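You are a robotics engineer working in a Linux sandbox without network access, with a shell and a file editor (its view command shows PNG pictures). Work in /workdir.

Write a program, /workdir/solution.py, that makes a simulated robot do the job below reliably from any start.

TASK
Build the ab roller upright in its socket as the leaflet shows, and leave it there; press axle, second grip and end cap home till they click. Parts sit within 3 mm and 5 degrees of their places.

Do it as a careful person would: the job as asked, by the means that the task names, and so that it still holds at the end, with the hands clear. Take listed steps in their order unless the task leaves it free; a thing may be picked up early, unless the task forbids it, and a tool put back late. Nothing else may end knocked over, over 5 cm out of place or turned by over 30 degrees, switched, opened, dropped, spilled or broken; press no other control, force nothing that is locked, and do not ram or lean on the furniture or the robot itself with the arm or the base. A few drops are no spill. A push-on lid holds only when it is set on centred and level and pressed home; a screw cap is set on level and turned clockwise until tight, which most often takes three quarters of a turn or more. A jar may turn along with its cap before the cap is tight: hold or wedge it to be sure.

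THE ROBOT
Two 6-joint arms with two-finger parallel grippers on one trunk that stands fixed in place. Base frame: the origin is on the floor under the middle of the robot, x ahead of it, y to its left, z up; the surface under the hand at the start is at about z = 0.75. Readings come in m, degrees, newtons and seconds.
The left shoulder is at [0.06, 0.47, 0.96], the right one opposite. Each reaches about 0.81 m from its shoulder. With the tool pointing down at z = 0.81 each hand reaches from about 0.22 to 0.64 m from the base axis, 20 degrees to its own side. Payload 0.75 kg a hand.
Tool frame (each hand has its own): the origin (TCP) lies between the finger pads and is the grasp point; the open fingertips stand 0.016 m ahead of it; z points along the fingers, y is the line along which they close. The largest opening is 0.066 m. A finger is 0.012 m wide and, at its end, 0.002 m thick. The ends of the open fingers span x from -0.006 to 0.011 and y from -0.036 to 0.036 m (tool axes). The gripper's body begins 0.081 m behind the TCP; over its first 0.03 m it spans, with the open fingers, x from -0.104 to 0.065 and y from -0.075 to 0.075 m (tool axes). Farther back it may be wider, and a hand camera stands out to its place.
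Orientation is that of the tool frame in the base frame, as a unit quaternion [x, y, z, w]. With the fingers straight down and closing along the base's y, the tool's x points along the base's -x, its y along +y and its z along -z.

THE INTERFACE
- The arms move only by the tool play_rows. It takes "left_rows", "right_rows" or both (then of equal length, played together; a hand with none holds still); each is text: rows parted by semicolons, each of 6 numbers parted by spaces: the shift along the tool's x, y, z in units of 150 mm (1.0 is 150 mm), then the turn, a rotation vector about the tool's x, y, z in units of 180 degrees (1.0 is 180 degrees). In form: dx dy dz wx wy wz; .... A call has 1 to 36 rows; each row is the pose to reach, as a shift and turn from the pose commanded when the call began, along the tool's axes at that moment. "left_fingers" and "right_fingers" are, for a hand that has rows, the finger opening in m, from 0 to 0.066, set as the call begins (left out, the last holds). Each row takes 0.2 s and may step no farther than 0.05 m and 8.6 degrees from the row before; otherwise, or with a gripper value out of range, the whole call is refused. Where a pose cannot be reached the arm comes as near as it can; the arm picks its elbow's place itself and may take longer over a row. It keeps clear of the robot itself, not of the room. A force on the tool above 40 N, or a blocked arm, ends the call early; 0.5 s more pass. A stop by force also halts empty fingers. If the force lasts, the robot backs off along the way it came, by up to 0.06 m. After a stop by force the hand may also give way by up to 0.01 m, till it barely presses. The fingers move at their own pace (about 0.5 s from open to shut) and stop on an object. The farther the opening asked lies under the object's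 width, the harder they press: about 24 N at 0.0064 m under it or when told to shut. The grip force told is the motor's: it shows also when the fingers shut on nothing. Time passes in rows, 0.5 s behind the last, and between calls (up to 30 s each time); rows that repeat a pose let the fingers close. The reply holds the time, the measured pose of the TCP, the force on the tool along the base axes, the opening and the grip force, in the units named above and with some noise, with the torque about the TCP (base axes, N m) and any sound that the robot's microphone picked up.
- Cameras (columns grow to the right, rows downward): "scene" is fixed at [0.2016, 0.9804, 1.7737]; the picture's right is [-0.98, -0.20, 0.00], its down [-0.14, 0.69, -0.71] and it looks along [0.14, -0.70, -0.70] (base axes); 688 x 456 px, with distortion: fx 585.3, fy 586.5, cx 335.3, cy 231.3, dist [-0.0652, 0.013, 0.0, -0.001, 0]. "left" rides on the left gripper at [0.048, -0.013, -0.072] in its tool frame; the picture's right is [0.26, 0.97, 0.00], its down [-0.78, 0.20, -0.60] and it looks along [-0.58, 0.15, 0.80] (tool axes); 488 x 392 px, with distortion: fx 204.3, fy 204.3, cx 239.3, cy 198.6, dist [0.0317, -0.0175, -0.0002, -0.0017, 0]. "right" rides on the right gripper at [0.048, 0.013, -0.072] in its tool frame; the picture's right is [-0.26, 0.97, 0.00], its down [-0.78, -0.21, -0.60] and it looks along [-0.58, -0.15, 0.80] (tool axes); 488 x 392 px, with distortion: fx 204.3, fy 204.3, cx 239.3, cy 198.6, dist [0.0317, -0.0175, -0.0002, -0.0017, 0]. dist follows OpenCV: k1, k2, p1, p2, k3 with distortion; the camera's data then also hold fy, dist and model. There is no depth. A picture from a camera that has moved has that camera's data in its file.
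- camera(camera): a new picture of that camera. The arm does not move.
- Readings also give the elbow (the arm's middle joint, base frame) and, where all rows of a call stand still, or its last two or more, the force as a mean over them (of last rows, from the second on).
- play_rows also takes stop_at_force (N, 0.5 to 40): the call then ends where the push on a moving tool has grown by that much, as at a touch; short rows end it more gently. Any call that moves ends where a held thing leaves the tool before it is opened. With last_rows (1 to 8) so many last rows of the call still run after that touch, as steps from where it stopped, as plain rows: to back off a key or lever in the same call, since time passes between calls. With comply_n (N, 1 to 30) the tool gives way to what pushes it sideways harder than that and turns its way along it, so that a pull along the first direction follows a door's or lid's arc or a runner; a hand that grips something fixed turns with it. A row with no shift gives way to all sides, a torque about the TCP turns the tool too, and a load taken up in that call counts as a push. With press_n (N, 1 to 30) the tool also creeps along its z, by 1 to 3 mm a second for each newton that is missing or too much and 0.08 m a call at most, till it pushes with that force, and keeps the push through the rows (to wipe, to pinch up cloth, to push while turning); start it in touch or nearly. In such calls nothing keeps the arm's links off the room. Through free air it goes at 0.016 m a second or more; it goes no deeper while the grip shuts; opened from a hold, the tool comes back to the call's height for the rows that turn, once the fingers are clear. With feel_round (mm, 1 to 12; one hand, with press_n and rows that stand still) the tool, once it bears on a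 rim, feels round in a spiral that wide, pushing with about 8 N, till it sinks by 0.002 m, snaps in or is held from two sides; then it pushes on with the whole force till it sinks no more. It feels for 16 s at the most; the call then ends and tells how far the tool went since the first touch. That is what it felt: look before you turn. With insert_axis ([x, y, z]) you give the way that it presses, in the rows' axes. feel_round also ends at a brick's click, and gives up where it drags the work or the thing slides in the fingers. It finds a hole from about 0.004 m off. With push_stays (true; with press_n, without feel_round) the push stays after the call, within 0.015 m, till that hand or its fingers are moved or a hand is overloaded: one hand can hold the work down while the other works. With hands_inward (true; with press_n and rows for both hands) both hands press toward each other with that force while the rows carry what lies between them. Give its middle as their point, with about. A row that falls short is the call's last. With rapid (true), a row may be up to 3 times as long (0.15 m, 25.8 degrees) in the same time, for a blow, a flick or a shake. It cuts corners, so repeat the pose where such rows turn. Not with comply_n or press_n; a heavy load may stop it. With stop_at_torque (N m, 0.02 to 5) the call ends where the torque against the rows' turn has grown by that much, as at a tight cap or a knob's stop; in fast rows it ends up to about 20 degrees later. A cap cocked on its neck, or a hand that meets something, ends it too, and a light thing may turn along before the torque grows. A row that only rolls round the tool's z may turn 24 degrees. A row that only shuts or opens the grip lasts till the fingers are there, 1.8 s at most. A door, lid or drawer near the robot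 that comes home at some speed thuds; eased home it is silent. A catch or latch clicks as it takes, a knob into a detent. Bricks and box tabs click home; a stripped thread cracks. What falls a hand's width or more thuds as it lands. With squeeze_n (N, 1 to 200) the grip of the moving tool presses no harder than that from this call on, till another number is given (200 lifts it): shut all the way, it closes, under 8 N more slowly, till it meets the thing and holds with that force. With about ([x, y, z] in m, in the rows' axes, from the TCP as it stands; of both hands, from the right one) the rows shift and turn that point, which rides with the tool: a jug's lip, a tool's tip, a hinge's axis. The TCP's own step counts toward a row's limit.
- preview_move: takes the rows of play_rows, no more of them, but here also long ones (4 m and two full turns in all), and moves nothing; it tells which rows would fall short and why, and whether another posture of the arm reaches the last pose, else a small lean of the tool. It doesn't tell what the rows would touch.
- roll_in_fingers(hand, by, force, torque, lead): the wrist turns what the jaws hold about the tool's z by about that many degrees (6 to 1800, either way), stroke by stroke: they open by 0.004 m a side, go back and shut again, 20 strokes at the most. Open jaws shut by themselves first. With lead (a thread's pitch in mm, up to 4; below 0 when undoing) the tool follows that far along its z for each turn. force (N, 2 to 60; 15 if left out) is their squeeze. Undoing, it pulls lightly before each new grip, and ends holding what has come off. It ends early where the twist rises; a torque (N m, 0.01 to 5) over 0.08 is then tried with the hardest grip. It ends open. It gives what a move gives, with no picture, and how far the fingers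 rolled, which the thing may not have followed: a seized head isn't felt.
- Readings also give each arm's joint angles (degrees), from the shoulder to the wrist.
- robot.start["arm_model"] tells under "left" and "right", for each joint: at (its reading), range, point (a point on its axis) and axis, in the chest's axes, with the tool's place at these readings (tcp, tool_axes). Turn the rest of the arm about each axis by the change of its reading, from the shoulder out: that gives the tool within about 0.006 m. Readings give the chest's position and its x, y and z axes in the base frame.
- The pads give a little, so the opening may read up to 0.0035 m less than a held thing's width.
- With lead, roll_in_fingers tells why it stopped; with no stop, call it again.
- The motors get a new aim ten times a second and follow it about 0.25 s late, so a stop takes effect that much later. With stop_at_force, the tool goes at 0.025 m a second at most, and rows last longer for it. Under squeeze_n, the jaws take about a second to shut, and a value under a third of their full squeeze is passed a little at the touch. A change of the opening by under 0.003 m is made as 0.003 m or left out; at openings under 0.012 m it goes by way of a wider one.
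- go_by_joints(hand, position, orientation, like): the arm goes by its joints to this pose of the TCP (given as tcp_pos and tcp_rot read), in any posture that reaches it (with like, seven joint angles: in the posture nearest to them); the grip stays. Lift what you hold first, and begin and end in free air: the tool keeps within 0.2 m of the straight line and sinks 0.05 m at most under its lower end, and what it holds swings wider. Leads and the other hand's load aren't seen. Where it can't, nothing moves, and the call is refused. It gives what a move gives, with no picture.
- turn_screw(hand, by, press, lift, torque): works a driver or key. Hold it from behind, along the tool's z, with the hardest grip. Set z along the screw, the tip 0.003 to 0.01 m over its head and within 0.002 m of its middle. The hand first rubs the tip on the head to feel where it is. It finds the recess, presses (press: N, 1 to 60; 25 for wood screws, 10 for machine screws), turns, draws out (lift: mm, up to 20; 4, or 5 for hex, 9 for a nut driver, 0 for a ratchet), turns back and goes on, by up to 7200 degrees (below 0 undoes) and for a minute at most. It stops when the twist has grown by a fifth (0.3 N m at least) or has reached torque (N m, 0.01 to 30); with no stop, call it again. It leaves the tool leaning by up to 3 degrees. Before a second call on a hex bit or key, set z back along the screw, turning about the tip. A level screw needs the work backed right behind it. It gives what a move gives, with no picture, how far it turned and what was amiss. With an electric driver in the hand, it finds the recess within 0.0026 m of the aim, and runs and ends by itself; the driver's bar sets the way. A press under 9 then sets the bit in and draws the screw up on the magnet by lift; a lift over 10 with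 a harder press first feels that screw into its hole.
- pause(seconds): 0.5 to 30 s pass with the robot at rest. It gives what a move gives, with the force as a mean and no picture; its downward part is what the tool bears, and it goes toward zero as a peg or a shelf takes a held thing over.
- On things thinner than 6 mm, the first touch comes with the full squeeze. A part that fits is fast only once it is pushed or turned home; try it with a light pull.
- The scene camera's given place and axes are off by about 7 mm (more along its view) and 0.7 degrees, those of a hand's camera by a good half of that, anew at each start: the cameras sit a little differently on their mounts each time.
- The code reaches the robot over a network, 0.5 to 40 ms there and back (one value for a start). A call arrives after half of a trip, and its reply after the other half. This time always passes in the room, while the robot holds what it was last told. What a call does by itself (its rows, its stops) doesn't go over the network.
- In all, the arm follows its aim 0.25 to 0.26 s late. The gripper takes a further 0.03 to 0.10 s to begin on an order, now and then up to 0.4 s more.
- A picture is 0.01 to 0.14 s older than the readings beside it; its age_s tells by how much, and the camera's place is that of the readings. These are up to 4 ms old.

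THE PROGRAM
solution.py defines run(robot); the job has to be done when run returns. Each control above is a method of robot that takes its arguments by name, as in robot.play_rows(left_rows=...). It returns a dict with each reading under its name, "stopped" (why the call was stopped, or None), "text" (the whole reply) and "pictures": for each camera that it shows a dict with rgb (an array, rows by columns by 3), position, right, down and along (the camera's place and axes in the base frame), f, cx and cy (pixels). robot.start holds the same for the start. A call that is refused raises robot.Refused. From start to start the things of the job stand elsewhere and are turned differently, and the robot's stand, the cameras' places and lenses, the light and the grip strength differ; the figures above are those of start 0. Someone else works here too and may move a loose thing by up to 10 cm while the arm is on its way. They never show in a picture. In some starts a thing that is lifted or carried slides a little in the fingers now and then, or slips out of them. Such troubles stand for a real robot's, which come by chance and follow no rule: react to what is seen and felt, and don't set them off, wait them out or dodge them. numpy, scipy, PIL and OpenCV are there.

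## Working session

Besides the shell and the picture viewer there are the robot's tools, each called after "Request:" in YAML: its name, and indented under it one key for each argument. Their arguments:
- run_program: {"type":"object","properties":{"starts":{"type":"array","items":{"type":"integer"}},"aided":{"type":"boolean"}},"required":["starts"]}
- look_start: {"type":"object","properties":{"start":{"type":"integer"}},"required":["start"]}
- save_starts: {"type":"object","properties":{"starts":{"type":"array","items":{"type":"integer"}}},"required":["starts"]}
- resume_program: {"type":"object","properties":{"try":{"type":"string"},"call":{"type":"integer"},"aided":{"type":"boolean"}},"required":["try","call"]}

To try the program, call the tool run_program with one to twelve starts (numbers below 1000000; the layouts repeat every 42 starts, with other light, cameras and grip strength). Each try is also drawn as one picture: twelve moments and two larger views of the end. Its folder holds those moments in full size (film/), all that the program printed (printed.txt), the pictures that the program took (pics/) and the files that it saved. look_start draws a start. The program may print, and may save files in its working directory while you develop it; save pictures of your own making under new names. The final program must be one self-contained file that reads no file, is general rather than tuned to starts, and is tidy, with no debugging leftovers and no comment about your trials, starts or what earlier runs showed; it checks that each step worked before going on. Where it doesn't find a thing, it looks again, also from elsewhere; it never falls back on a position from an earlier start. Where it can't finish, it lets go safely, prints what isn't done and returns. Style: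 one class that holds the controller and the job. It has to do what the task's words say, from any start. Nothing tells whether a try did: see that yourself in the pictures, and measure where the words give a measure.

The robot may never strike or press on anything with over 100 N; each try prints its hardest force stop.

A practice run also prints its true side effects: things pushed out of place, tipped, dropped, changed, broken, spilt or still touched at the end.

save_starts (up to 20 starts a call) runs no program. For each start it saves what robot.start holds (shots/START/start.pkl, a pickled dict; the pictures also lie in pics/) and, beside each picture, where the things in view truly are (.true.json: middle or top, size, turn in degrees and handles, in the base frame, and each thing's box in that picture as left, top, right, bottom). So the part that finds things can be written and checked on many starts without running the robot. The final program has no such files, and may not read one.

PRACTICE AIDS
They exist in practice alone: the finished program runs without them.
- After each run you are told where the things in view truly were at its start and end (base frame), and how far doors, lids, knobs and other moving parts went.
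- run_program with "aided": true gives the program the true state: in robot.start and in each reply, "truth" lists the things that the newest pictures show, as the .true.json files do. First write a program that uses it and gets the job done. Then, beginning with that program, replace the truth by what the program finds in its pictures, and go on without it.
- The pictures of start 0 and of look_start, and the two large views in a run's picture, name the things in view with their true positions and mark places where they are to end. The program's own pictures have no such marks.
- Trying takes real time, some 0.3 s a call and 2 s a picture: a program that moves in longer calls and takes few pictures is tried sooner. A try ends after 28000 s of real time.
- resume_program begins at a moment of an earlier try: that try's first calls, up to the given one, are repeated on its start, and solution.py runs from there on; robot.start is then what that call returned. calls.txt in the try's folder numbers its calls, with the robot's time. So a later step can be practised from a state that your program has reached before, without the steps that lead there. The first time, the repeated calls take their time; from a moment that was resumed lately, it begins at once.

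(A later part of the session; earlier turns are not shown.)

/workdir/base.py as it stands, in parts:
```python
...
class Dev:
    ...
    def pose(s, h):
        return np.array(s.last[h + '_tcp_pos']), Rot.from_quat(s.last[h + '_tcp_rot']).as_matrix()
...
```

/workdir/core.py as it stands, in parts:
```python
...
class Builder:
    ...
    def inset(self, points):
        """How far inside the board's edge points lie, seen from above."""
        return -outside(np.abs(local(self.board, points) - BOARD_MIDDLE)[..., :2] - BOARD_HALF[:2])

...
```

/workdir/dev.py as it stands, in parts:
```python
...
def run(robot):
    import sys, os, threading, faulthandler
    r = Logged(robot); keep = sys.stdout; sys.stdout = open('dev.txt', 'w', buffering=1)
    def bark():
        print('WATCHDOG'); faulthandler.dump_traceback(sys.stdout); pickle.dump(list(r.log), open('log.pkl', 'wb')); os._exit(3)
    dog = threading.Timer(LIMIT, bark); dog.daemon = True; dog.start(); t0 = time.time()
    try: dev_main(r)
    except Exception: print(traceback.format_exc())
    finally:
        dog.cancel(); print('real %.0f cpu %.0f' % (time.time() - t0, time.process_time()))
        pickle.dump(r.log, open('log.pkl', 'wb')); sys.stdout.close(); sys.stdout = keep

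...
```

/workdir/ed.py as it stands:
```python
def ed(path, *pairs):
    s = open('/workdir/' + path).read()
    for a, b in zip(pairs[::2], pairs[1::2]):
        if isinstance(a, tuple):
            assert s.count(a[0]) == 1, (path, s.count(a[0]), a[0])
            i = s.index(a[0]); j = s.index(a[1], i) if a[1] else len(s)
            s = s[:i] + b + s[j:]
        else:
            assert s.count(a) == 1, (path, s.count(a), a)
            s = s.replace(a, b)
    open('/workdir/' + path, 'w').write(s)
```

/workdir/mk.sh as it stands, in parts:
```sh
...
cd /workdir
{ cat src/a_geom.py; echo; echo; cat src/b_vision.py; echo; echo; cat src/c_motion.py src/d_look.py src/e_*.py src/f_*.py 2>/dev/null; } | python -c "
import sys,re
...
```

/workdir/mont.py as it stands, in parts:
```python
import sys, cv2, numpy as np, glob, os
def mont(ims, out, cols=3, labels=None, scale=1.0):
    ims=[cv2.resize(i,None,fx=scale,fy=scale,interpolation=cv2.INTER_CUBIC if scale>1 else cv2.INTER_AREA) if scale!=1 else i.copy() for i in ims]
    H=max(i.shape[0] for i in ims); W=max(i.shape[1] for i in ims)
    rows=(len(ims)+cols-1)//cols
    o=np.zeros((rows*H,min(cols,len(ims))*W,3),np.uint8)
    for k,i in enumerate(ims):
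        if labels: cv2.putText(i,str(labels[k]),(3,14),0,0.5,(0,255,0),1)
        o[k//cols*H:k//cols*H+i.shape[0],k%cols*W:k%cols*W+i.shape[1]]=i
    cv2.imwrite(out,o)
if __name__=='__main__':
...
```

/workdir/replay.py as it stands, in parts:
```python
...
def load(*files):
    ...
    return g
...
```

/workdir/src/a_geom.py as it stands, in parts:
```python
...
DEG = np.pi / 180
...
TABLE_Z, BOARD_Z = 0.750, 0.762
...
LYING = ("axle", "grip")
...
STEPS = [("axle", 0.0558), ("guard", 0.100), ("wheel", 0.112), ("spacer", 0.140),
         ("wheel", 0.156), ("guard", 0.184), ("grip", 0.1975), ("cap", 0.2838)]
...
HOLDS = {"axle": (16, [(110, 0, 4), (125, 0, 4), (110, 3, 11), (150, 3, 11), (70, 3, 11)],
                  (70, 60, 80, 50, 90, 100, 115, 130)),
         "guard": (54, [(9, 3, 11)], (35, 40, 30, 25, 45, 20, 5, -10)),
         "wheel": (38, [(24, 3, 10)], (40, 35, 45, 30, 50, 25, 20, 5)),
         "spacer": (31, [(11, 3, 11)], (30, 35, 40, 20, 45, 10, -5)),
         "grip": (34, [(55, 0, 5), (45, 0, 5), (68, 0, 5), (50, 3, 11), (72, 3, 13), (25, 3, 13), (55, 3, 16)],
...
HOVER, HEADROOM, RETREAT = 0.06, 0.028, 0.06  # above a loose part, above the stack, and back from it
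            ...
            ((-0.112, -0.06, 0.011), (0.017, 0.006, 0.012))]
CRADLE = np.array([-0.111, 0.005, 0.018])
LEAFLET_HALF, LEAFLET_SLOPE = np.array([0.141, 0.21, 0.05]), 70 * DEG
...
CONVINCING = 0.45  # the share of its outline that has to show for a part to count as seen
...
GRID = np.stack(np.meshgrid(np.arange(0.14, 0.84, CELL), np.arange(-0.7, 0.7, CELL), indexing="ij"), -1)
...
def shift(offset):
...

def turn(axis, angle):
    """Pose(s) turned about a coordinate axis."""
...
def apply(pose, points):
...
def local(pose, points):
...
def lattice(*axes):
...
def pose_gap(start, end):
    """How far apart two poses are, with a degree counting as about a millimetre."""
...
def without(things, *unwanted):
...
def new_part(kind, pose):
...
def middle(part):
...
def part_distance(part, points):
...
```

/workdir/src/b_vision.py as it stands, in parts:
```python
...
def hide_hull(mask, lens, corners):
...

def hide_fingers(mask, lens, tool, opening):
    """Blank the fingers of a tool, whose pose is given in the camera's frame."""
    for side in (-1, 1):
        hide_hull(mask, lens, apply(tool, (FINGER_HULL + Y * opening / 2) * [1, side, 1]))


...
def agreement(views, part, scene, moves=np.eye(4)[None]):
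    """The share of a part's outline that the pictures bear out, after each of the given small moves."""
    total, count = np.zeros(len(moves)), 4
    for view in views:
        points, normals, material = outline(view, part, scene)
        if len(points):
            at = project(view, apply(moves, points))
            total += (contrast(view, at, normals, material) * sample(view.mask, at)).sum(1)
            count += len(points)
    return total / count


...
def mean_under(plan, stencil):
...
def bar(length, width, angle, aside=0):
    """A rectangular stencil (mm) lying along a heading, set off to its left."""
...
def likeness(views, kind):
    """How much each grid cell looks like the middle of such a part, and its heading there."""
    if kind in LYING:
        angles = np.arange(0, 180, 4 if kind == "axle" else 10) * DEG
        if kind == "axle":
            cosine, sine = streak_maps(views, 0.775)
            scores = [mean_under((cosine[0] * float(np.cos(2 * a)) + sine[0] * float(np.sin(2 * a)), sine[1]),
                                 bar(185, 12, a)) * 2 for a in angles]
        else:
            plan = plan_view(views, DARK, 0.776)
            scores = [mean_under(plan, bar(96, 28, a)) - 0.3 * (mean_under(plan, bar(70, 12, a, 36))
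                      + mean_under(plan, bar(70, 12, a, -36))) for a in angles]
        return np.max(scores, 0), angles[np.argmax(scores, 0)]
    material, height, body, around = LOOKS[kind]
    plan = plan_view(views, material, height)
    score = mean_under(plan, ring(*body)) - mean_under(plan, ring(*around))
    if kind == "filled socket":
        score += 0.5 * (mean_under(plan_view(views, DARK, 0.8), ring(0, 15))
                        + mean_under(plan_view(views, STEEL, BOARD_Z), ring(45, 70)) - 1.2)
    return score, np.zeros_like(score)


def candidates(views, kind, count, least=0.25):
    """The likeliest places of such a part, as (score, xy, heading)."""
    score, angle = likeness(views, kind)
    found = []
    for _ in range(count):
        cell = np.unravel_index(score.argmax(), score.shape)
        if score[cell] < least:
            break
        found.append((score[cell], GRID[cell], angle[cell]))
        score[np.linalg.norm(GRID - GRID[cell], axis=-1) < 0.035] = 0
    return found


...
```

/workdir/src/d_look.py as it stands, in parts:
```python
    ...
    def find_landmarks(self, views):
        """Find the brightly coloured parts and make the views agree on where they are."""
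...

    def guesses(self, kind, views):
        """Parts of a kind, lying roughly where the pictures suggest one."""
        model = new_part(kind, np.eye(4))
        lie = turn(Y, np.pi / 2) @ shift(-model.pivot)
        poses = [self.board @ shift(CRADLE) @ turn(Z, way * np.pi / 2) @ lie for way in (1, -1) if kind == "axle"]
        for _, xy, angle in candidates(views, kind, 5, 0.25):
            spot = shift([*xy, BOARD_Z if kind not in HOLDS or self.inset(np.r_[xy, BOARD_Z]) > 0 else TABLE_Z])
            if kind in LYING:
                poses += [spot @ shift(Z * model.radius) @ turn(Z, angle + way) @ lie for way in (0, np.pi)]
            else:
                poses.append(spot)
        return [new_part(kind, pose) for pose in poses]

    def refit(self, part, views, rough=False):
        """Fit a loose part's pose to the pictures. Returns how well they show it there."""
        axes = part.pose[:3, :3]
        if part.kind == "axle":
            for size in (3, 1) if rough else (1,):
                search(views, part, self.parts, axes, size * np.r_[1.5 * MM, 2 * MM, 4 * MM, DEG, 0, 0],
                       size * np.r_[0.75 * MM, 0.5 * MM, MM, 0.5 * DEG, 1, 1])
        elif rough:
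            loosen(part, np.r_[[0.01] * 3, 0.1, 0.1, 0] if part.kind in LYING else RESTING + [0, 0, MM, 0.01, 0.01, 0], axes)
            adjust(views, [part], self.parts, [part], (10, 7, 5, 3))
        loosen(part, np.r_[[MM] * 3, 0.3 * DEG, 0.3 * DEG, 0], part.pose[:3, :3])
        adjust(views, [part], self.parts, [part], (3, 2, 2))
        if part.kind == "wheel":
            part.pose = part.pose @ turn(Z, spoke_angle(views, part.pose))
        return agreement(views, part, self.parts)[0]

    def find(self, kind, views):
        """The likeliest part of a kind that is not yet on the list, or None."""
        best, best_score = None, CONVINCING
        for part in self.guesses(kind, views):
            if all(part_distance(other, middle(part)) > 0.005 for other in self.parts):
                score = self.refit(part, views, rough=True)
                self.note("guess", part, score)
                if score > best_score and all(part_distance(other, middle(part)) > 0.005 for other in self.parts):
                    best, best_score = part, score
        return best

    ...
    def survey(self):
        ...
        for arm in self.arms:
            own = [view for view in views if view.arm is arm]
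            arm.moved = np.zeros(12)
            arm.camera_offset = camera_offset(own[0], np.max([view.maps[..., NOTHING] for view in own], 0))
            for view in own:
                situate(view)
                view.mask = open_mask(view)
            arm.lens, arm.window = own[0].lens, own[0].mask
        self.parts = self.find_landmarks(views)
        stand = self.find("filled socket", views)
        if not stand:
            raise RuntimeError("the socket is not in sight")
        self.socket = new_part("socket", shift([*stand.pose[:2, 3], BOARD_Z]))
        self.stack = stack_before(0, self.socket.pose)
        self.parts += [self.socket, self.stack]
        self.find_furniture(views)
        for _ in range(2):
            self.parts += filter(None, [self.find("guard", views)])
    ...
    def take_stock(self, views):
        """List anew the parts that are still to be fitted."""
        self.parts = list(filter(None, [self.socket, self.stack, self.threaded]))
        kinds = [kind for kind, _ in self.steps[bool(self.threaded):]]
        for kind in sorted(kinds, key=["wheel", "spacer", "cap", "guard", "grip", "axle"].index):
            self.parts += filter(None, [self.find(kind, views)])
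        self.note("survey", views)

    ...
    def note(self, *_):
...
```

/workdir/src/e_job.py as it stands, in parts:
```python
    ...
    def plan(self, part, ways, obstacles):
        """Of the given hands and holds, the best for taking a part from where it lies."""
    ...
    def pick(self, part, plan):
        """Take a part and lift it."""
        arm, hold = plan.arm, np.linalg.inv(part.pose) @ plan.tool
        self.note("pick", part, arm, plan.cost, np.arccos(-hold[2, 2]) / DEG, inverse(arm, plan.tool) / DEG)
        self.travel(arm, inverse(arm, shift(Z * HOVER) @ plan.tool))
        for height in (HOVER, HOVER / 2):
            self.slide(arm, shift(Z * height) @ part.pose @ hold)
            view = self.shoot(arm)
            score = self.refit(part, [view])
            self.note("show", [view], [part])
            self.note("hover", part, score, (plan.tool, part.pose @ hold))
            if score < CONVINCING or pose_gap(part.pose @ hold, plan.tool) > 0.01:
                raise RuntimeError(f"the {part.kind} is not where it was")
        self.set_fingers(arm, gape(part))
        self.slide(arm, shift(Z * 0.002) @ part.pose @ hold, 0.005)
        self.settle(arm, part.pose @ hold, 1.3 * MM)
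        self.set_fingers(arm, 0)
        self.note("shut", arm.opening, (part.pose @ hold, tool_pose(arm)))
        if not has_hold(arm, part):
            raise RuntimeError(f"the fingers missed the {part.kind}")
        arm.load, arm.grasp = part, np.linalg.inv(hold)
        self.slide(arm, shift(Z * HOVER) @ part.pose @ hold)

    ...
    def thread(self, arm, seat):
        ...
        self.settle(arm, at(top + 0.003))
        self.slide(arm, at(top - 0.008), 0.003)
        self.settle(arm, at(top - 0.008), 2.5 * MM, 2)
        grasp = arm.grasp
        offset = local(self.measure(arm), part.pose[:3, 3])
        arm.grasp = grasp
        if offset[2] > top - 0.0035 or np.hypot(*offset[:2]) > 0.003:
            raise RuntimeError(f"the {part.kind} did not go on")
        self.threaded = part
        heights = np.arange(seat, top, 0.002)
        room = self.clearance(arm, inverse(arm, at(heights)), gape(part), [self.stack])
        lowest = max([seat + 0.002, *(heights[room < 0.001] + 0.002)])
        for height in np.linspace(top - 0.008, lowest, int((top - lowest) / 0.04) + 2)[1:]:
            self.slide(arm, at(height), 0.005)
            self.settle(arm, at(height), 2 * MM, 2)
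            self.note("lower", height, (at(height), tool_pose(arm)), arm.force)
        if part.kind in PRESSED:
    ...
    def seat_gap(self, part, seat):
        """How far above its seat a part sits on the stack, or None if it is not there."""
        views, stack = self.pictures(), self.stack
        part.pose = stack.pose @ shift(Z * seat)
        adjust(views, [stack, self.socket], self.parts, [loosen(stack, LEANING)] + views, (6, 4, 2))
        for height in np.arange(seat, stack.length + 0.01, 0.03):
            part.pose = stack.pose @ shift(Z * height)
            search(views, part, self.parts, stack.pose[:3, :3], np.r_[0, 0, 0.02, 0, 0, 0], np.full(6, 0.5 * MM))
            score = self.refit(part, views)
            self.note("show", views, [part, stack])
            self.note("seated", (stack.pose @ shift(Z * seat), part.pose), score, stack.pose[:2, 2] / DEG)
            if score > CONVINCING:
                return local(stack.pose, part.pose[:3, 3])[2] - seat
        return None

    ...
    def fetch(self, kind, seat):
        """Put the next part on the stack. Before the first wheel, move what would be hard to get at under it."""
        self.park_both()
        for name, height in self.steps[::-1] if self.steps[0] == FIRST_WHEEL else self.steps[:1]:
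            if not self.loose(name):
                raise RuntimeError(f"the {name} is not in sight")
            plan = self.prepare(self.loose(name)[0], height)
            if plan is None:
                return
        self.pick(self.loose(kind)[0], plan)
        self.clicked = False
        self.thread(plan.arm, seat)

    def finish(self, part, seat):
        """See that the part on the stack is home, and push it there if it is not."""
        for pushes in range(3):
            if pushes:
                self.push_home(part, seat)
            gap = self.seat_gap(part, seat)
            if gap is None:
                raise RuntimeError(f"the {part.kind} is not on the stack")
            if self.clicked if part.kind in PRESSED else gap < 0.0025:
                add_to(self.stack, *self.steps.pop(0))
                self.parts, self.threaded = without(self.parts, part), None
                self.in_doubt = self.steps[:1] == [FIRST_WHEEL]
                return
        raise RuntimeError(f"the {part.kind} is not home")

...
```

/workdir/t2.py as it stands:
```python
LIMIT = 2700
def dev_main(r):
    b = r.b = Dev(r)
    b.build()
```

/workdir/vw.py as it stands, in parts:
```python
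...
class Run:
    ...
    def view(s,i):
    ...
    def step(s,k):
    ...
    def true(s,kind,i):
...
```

```bash
cd /workdir && python - <<'E'
from ed import ed
ed('src/b_vision.py',
'''            scores = [mean_under(plan, bar(96, 28, a)) - 0.3 * (mean_under(plan, bar(70, 12, a, 36))
                      + mean_under(plan, bar(70, 12, a, -36))) for a in angles]''',
'''            scores = [mean_under(plan, bar(96, 28, a))
                      - 0.5 * np.maximum(*(mean_under(plan, bar(90, 12, a, aside)) for aside in (-38, 38))) for a in angles]''',
'def candidates(views, kind, count, least=0.25):','def candidates(views, kind, count, least, allowed=True):',
'    found = []\n','    score, found = score * allowed, []\n',
'''def hide_fingers(''','''def hide_part(view, part):
    for radius, low, high in part.drums:
        a, z = lattice(np.arange(0, 360, 15) * DEG, [low, high]).T
        rims = apply(part.pose, np.c_[radius * np.cos(a), radius * np.sin(a), z])
        hide_hull(view.mask, view.lens, local(view.pose, rims))


def hide_fingers(''')
ed('src/d_look.py',
('    def guesses(self','    def refit'),'''    def open_ground(self):
        """The grid cells where a part that is not yet listed could lie."""
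        if self.board is None:
            return True
        cells = np.dstack([GRID, np.full(GRID.shape[:2], BOARD_Z + 0.005)])
        sheet, half = self.boxes[1]
        _, across, depth = np.moveaxis(local(sheet, cells), -1, 0)
        return ((local(self.board, cells)[..., 0] > TABLE_FRONT) & ((depth > half[2]) | (np.abs(across) > half[1]))
                & (np.min([part_distance(part, cells) for part in self.parts], 0) > 0))

    def guesses(self, kind, views):
        """Poses where a part of this kind might roughly lie."""
        model = new_part(kind, np.eye(4))
        lie = turn(Y, np.pi / 2) @ shift(-model.pivot)
        poses = [self.board @ shift(CRADLE) @ turn(Z, way * np.pi / 2) @ lie for way in (1, -1) if kind == "axle"]
        for _, xy, angle in candidates(views, kind, 5, 0.2, self.open_ground()):
            spot = shift([*xy, BOARD_Z if self.board is None or self.inset(np.r_[xy, BOARD_Z]) > 0 else TABLE_Z])
            if kind in LYING:
                poses += [spot @ shift(Z * model.radius) @ turn(Z, angle + way) @ lie for way in (0, np.pi)]
            else:
                poses.append(spot)
        return poses

''',
'''        for part in self.guesses(kind, views):
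            if all(part_distance(other, middle(part)) > 0.005 for other in self.parts):
                score = self.refit(part, views, rough=True)
                self.note("guess", part, score)
                if score > best_score and all(part_distance(other, middle(part)) > 0.005 for other in self.parts):
                    best, best_score = part, score
''','''        for pose in self.guesses(kind, views):
            part = new_part(kind, pose)
            score = self.refit(part, views, rough=True)
            self.note("guess", part, score)
            if score > best_score and all(part_distance(other, middle(part)) > 0.003 for other in self.parts):
                best, best_score = part, score
''',
'''        self.parts = self.find_landmarks(views)
''','''        self.parts, self.board = self.find_landmarks(views), None
''',
'''        kinds = [kind for kind, _ in self.steps[bool''','''        for view in views:
            hide_part(view, self.stack)
        kinds = [kind for kind, _ in self.steps[bool''')
ed('src/e_job.py','''            score = self.refit(part, [view])
''','''            score = self.refit(part, [view], rough=height == HOVER and part.kind != "axle")
''','pose_gap(part.pose @ hold, plan.tool) > 0.01:','pose_gap(part.pose @ hold, plan.tool) > 0.012:')
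ed('src/a_geom.py','CRADLE =','TABLE_FRONT = -0.175\nCRADLE =')
E
./mk.sh dev.py t2.py; cat > ev.py <<'E'
"""python ev.py runs... : things that moved while no hand was near, and slides in the fingers"""
import sys,pickle,numpy as np
from scipy.spatial.transform import Rotation as Ro
for run in sys.argv[1:]:
    L=pickle.load(open(run+'/log.pkl','rb')); last={}; out=[]; tcp={}; held={}
    for i,e in enumerate(L):
        r=e[2]; old=dict(tcp)
        if r.get('stopped'): out.append('#%d STOP %s'%(i,r['stopped'][:110]))
        if 'heard' in r.get('text','') and 'snap' not in r['text']: out.append('#%d %s'%(i,r['text'].split('heard')[1][:40]))
        if 'left_tcp_pos' not in r: continue
        for h in('left','right'): tcp[h]=np.array(r[h+'_tcp_pos'])
        now={}
        for t in r.get('truth',[]):
            if 'centre' in t: now.setdefault(t['name'],[]).append((np.array(t['centre']),Ro.from_euler('ZX',[t['yaw'],t['tilt']],degrees=True).as_matrix()[:,2]))
        for n,ps in now.items():
            for c,ax in ps:
                if n in last and len(last[n])>=len(ps) and min(np.linalg.norm(c-p) for p,_ in last[n])>.008 and min(np.linalg.norm(c-x) for x in [*tcp.values(),*old.values()])>.06 and c[2]<.85:
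                    out.append('#%d t%.0f %s %s->%s az%.2f'%(i,r['t'],n,[p.tolist() for p,_ in last[n] if min(np.linalg.norm(p-d) for d,_ in ps)>.008],c.tolist(),ax[2]))
                for h in tcp:
                    if r[h+'_finger_force']>5 and r[h+'_opening']>.008 and np.linalg.norm(c-tcp[h])<(.05 if 'axle' in n else .02):
                        R=Ro.from_quat(r[h+'_tcp_rot']).as_matrix(); g=np.r_[(c-tcp[h])@R*1000,ax@R*57.3]
                        if held.get((h,n),(-9,))[0]>=i-3 and (np.abs(g-held[h,n][1])>[5,5,5,5,9,5]).any(): out.append('#%d slide %s %s'%(i,n,(g-held[h,n][1]).round().tolist()))
                        held[h,n]=i,g
            if len(ps)>=len(last.get(n,[])): last[n]=ps
    print(run[5:],*out[:14],sep='\n   ')
E
python ev.py runs/019_start{1,4,8,12} runs/018_start16 | cut -c1-170; sed -n '/#450 pick/,/#513/p' runs/019_start12/dev.txt | grep -E 'shut|measure|seated|over|lower' | cut -c1-170
```

```text
1556 final.py
  [o045] #453 hover grip [ 377.7 -345.1  779.3] ax [  0.4 -89.4   0.4] 0.9744 [-0.24  0.12  0.13  0.02 -0.   -0.04]
  [o046] #455 hover grip [ 377.8 -345.3  779.2] ax [  0.4 -89.4   0.4] 0.9785 [-0.13 -0.01  0.02  0.01 -0.   -0.05]
#461 shut 0.033 [-0.6   0.66 -0.52  0.05  0.12  0.17]
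#465 over 0.2802 [21.38 22.   79.82 69.38 93.22 76.3 ]
  [o047] #468 measure [ -2.63   7.58 268.25   8.13  -4.75 119.75] slid [ 3.61  0.72  6.88 -0.24  7.76 -0.45] [0.02 0.01] [0.67 0.82 0.76 0.85] 1
  [o048] #471 measure [ -0.24  -1.07 244.97   0.9    0.27 120.35] slid [-0.17  0.27 -0.01 -0.04  0.26 -0.07] [ 0.01 -0.05] [0.57 0.89 0.89 0.86] 1
  [o049] #478 measure [  0.76  -0.39 233.46   0.3   -0.18 120.16] slid [ 0.4   0.04  0.13 -0.06  0.2  -0.1 ] [0.1  0.01] [0.57 0.9  0.92 0.86] 1
#479 lower 0.216 [ 0.45 -0.37 -0.52 -0.09  0.01  0.17] [0.7 0.  1.5]
#480 lower 0.198 [ 0.11 -0.06  0.48  0.16  0.01  0.16] [1.6 0.5 3.6]
  [o050] #487 seated [ 0.02 -0.18  2.86 -0.03 -0.02 -0.  ] 0.7473 [-0.02 -0.04]
  [o052] #510 seated [-0.    0.45 -3.81 -0.    0.05 -0.  ] 0.523 [0.03 0.07]Traceback (most recent call last):
  File "/workdir/ev.py", line 14, in <module>
    if 'centre' in t: now.setdefault(t['name'],[]).append((np.array(t['centre']),Ro.from_euler('ZX',[t['yaw'],t['tilt']],degrees=True).as_matrix()[:,2]))
                                                                                                     ~^^^^^^^
KeyError: 'yaw'
```

```bash
cd /workdir && sed -i "s/if 'centre' in t: now/if 'yaw' in t: now/" ev.py; python ev.py runs/019_start{1,4,8,12} runs/018_start16 | cut -c1-170; python mont.py v/m.jpg 1 0.75 runs/019_start12/o047.jpg runs/019_start12/o052.jpg
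```

```text
019_start1
   #84 slide roller axle [-3.0, 1.0, -4.0, -88.0, -36.0, -49.0]
   #85 slide roller axle [-1.0, 2.0, 0.0, -19.0, 37.0, 8.0]
   #152 slide hand guard [2.0, -1.0, 2.0, 20.0, 13.0, -6.0]
   #153 slide hand guard [-1.0, -0.0, 0.0, 7.0, 17.0, 6.0]
   #154 slide hand guard [1.0, 1.0, 0.0, -29.0, -29.0, 2.0]
   #169 slide roller axle [-18.0, 1.0, -24.0, 0.0, 0.0, 0.0]
   #170 slide roller axle [-18.0, 2.0, -24.0, 0.0, 0.0, -0.0]
   #253 slide wheel spacer [0.0, 0.0, -0.0, -6.0, -24.0, 12.0]
   #254 slide wheel spacer [-0.0, -2.0, -1.0, 3.0, 23.0, -9.0]
   #305 slide roller axle [-20.0, 2.0, -22.0, -0.0, -0.0, 0.0]
   #326 slide wheel spacer [2.0, -2.0, 3.0, 31.0, -3.0, -10.0]
   #327 slide wheel spacer [-1.0, 2.0, -1.0, -36.0, -1.0, 14.0]
   #343 slide roller axle [-19.0, 1.0, -25.0, 0.0, 0.0, -0.0]
   #362 slide roller wheel [2.0, 1.0, 0.0, -4.0, -12.0, 6.0]
019_start4
   #91 slide roller axle [-1.0, -0.0, -1.0, 93.0, 14.0, -57.0]
   #92 slide roller axle [0.0, -0.0, 0.0, 15.0, -13.0, 21.0]
   #152 slide hand guard [0.0, 5.0, -2.0, 6.0, 8.0, -3.0]
   #153 slide hand guard [-1.0, 1.0, -2.0, -19.0, 4.0, 19.0]
   #154 slide hand guard [1.0, 0.0, 0.0, 15.0, -15.0, -17.0]
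   #172 slide roller axle [-17.0, -0.0, -25.0, 0.0, 0.0, 0.0]
   #173 slide roller axle [-17.0, -1.0, -25.0, -0.0, -0.0, 0.0]
   #279 slide roller axle [-20.0, 1.0, -20.0, -0.0, -1.0, 0.0]
   #298 slide wheel spacer [0.0, -1.0, -1.0, -12.0, 1.0, 10.0]
   #299 slide wheel spacer [0.0, -1.0, 1.0, 12.0, -1.0, -10.0]
   #319 slide roller axle [-16.0, -1.0, -24.0, -0.0, -0.0, 0.0]
   #338 slide roller wheel [1.0, 1.0, 1.0, 7.0, 9.0, -8.0]
   #384 slide hand guard [-4.0, -1.0, -0.0, 4.0, -25.0, 6.0]
   #385 slide hand guard [-0.0, -1.0, 1.0, 2.0, 26.0, -10.0]
019_start8
   #92 slide roller axle [2.0, -3.0, -1.0, 78.0, 19.0, -67.0]
   #93 slide roller axle [2.0, -0.0, 0.0, 30.0, -15.0, 29.0]
   #158 slide hand guard [-0.0, 2.0, -1.0, 25.0, 45.0, 12.0]
   #159 slide hand guard [-0.0, -4.0, -1.0, -23.0, -44.0, -13.0]
   #160 slide hand guard [-0.0, 4.0, -0.0, 0.0, 44.0, 28.0]
   #161 slide hand guard [0.0, 0.0, -0.0, -1.0, -46.0, -27.0]
   #180 slide roller axle [-17.0, -1.0, -26.0, 0.0, -0.0, -0.0]
   #181 slide roller axle [-18.0, 0.0, -27.0, 0.0, -0.0, -0.0]
   #244 slide wheel spacer [7.0, 1.0, -1.0, 17.0, 18.0, -3.0]
   #245 slide wheel spacer [-4.0, -9.0, -1.0, -26.0, -10.0, 7.0]
   #285 slide roller axle [-21.0, -4.0, -23.0, 0.0, 0.0, -0.0]
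   #306 slide wheel spacer [2.0, 7.0, 1.0, -1.0, -4.0, 1.0]
   #349 slide roller wheel [-1.0, 3.0, -1.0, -6.0, 7.0, 3.0]
   #377 t862 hand guard [[0.496, 0.118, 0.768]]->[0.506, 0.167, 0.768] az1.00
019_start12
   #93 slide roller axle [1.0, -1.0, -0.0, 60.0, 37.0, -52.0]
   #94 slide roller axle [1.0, 1.0, -0.0, 46.0, -17.0, 25.0]
   #95 slide roller axle [-0.0, -0.0, 0.0, 6.0, -20.0, 6.0]
   #165 slide hand guard [1.0, -1.0, 0.0, 9.0, -21.0, -1.0]
   #166 slide hand guard [-1.0, -3.0, 1.0, -9.0, 23.0, 0.0]
   #187 slide roller axle [-16.0, -0.0, -24.0, -0.0, 0.0, 0.0]
   #190 slide roller axle [-15.0, -1.0, -22.0, -0.0, 1.0, 0.0]
   #228 slide bare roller grip [-3.0, -0.0, 0.0, -2.0, -6.0, -5.0]
   #271 slide roller axle [-22.0, -2.0, -21.0, 0.0, 0.0, -0.0]
   #299 slide wheel spacer [1.0, -2.0, 1.0, 45.0, 48.0, 25.0]
   #300 slide wheel spacer [4.0, 0.0, 0.0, -45.0, -48.0, -25.0]
   #462 slide bare roller grip [1.0, -0.0, 2.0, -3.0, -1.0, -7.0]
   #464 slide bare roller grip [-4.0, -1.0, -1.0, 4.0, -14.0, 32.0]
   #465 slide bare roller grip [-0.0, -0.0, -0.0, 0.0, 8.0, -19.0]
018_start16
   #93 slide roller axle [4.0, 3.0, 3.0, 91.0, -43.0, -27.0]
   #94 slide roller axle [-7.0, 10.0, 14.0, 12.0, 46.0, -20.0]
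   #95 slide roller axle [-4.0, 2.0, 1.0, 5.0, -7.0, 12.0]
   #147 slide hand guard [6.0, 3.0, 8.0, -3.0, -7.0, 3.0]
   #148 slide hand guard [-3.0, -5.0, -1.0, -15.0, 18.0, 19.0]
   #172 slide roller axle [-17.0, -1.0, -23.0, -0.0, 0.0, 0.0]
   #214 slide wheel spacer [1.0, -4.0, 2.0, 12.0, -20.0, -2.0]
   #240 slide roller wheel [2.0, -2.0, 3.0, -10.0, -2.0, 8.0]
   #241 slide roller wheel [2.0, -0.0, 0.0, 8.0, 5.0, -7.0]
   #269 slide roller axle [-15.0, 2.0, -22.0, 1.0, 1.0, -0.0]
   #305 slide roller axle [-16.0, 3.0, -27.0, 0.0, -0.0, -0.0]
   #366 slide hand guard [-3.0, 1.0, 2.0, -25.0, -8.0, 39.0]
   #367 slide hand guard [5.0, -4.0, 2.0, 22.0, 10.0, -38.0]
```

View /workdir/v/m.jpg

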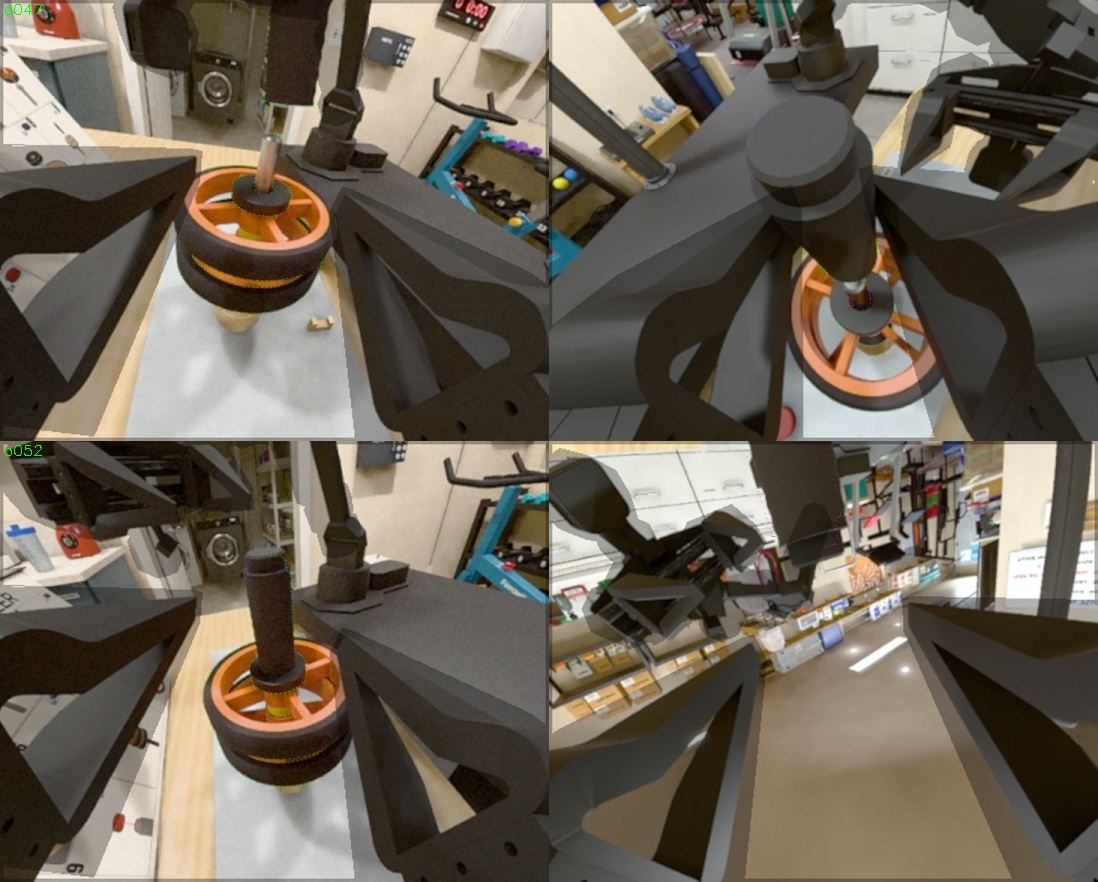

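```bash
cd /workdir && python - <<'E'
from ed import ed
ed('ev.py',("                for h in tcp:\n","            if len(ps)>=len(last"),'')
ed('src/e_job.py','            if score > CONVINCING:\n                return local','            if score > CONVINCING - 0.15 * self.clicked:\n                return local',
'''        self.clicked = False
        self.thread''','''        self.thread''',
'self.parts, self.threaded = without(self.parts, part), None','self.parts, self.threaded, self.clicked = without(self.parts, part), None, False')
ed('dev.py',"print('real %.0f cpu %.0f' % (time.time() - t0, time.process_time()))","import resource; print('real %.0f cpu %.0f mem %d' % (time.time() - t0, time.process_time(), resource.getrusage(0).ru_maxrss // 1024))")
E
./mk.sh dev.py t2.py; cat > st.py <<'E'
"""python st.py runs... : re-run survey and every take_stock offline, compare with truth"""
from vw import *
import re,time
for path in sys.argv[1:]:
    try: R=Run(path)
    except (RuntimeError,End) as e: print(path,'SURVEY',e); continue
    b=R.b; print(path,'offset',R.offset*1000,'sock %.2f'%agreement(b.views,b.socket,b.parts)[0])
    # groups of 8 pictures taken 4 left + 4 right with open hands
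    names=''.join(R.L[i][1]['camera'][0] for i in R.shots); groups=[(R.end,b.views)]
    for m in re.finditer('llllrrrr',names[26:]):
        k=26+m.start(); groups.append((R.shots[k+7],R.shots[k]))
    for end,views in groups:
        if not isinstance(views,list): views=R.views(views,end)
        T={k:sum((R.true(k,i) for i in R.shots if end-22<=i<=end),[]) for k in HOLDS}
        done=max([0]+[n+1 for n,(k,h) in enumerate(STEPS) for t in T[k] if np.linalg.norm(middle(t)-apply(b.socket.pose,Z*(h+t.length/2)))<.008])
        if done==8: continue
        R.step(done); t0=time.time(); b.take_stock(views); out=[]
        for p in b.parts[2:]:
            t=min(T[p.kind],key=lambda t:np.linalg.norm(middle(t)-middle(p)),default=p)
            out.append('%s%.0f%s/%.2f'%(p.kind[:2],np.linalg.norm(middle(t)-middle(p))*1000,'' if p.pose[:3,2]@t.pose[:3,2]>.99 else 'TURNED',agreement(views,p,b.parts)[0]))
        print('  ',end,'missing',8-done-len(out),*out,'%.0fs'%(time.time()-t0))
E
export OMP_NUM_THREADS=1 OPENBLAS_NUM_THREADS=1; (timeout 570 python st.py runs/019_start{8,12,4} runs/018_start0 > /tmp/d1.txt 2>&1 & timeout 570 python st.py runs/019_start{21,1} runs/018_start16 > /tmp/d2.txt 2>&1; wait); cat /tmp/d1.txt /tmp/d2.txt | cut -c1-150
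```

```text
1555 final.py
runs/019_start8 offset [-1.45  4.8   0.  ] sock 0.99
   77 missing 0 wh4/0.91 wh4/0.89 sp1/0.97 ca2/0.98 gu1/0.91 gu1/0.89 gr1/0.93 ax2/0.60 29s
   208 missing 0 wh4/0.99 wh4/0.99 sp1/0.96 ca2/0.95 gu1/0.90 gr2/0.95 7s
   401 missing 0 ca2/0.94 gu3/0.89 gr2/0.96 4s
   466 missing 0 ca2/0.97 gr2/0.98 3s
   492 missing 0 ca2/0.95 gr3/0.97 3s
   516 missing 0 ca2/0.93 gr3/0.97 3s
   542 missing 0 ca2/0.95 gr2/0.98 4s
runs/019_start12 offset [-3.39  2.39  0.  ] sock 0.99
   79 missing 0 wh1/0.99 wh1/0.87 sp0/0.71 ca1/0.99 gu1/0.91 gu1/0.88 gr1/0.97 ax1/0.66 25s
   215 missing 0 wh0/1.00 wh2/0.98 sp1/0.61 ca2/0.96 gu1/0.86 gr1/0.96 7s
   423 missing 0 ca2/0.96 gr2/0.96 3s
   449 missing 0 ca2/0.95 gr3/0.97 3s
runs/019_start4 offset [3.95 1.81 0.  ] sock 0.85
   76 missing 0 wh2/0.98 wh1/0.91 sp1/0.94 ca0/0.98 gu1/0.91 gu2/0.89 gr1TURNED/0.96 ax1/0.63 18s
   198 missing 0 wh1/0.99 wh2/0.99 sp2/0.93 ca1/0.95 gu2/0.82 gr1TURNED/0.97 6s
   431 missing 0 ca0/0.95 gr1TURNED/0.98 3s
runs/018_start0 offset [ 3.79 -0.05  0.  ] sock 0.95
   67 missing 0 wh1/0.95 wh1/0.94 sp0/0.90 ca1/0.98 gu0/0.92 gu1/0.90 gr1/0.99 ax1/0.64 25s
runs/019_start21 SURVEY the pictures do not agree on the socket
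runs/019_start1 offset [ 0.15 -1.66  0.  ] sock 0.94
   71 missing 0 wh1/0.93 wh1/0.92 sp1/0.93 ca1/0.97 gu1/0.94 gu1/0.93 gr1/0.99 ax1/0.64 26s
   195 missing 0 wh2/1.00 wh1/1.00 sp1/0.97 ca2/0.96 gu2/0.89 gr1/0.98 6s
runs/018_start16 offset [-4.56 -2.78  0.  ] sock 0.96
   73 missing 0 wh1/1.00 wh3/0.90 sp1/0.93 ca1/0.98 gu1/0.88 gu1/0.88 gr0/0.98 ax5TURNED/0.59 25s
```

```bash
cd /workdir && ls && cat mk.sh && wc -l src/*
```

```text
an1.py
an2.py
an3.py
an4.py
an5.py
an6.py
an7.py
an8.py
base.py
core.py
dev.py
dry.py
ed.py
ev.py
fake.py
final.py
jl.py
kin.py
lay.py
lg.py
mk.sh
mont.py
pics
poses.pkl
replay.py
runs
shots
sm.py
solution.py
src
st.py
start0
t1.py
t2.py
t3.py
t4.py
tr.py
tw.py
v
vis0.py
vw.py
zoom.py
#!/bin/bash
# ./mk.sh            -> final solution.py (self.note lines stripped); ./mk.sh dev.py [more] -> with dev hooks
cd /workdir
{ cat src/a_geom.py; echo; echo; cat src/b_vision.py; echo; echo; cat src/c_motion.py src/d_look.py src/e_*.py src/f_*.py 2>/dev/null; } | python -c "
import sys,re
s=re.sub(r'\n{4,}','\n\n\n',sys.stdin.read()).rstrip()+'\n'
open('core.py','w').write(s)
s=s.replace('    def note(self, *_):\n        pass\n\n','')
open('final.py','w').write(re.sub(r'(?m)^ *self\.note\(.*\n','',s))"
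if [ $# -gt 0 ]; then cat core.py "$@" > solution.py; else cp final.py solution.py; fi
python -c "import ast;ast.parse(open('/workdir/solution.py').read());ast.parse(open('/workdir/final.py').read())" && wc -l final.py
  428 src/a_geom.py
  378 src/b_vision.py
  169 src/c_motion.py
  216 src/d_look.py
  382 src/e_job.py
    4 src/f_run.py
 1577 total
```

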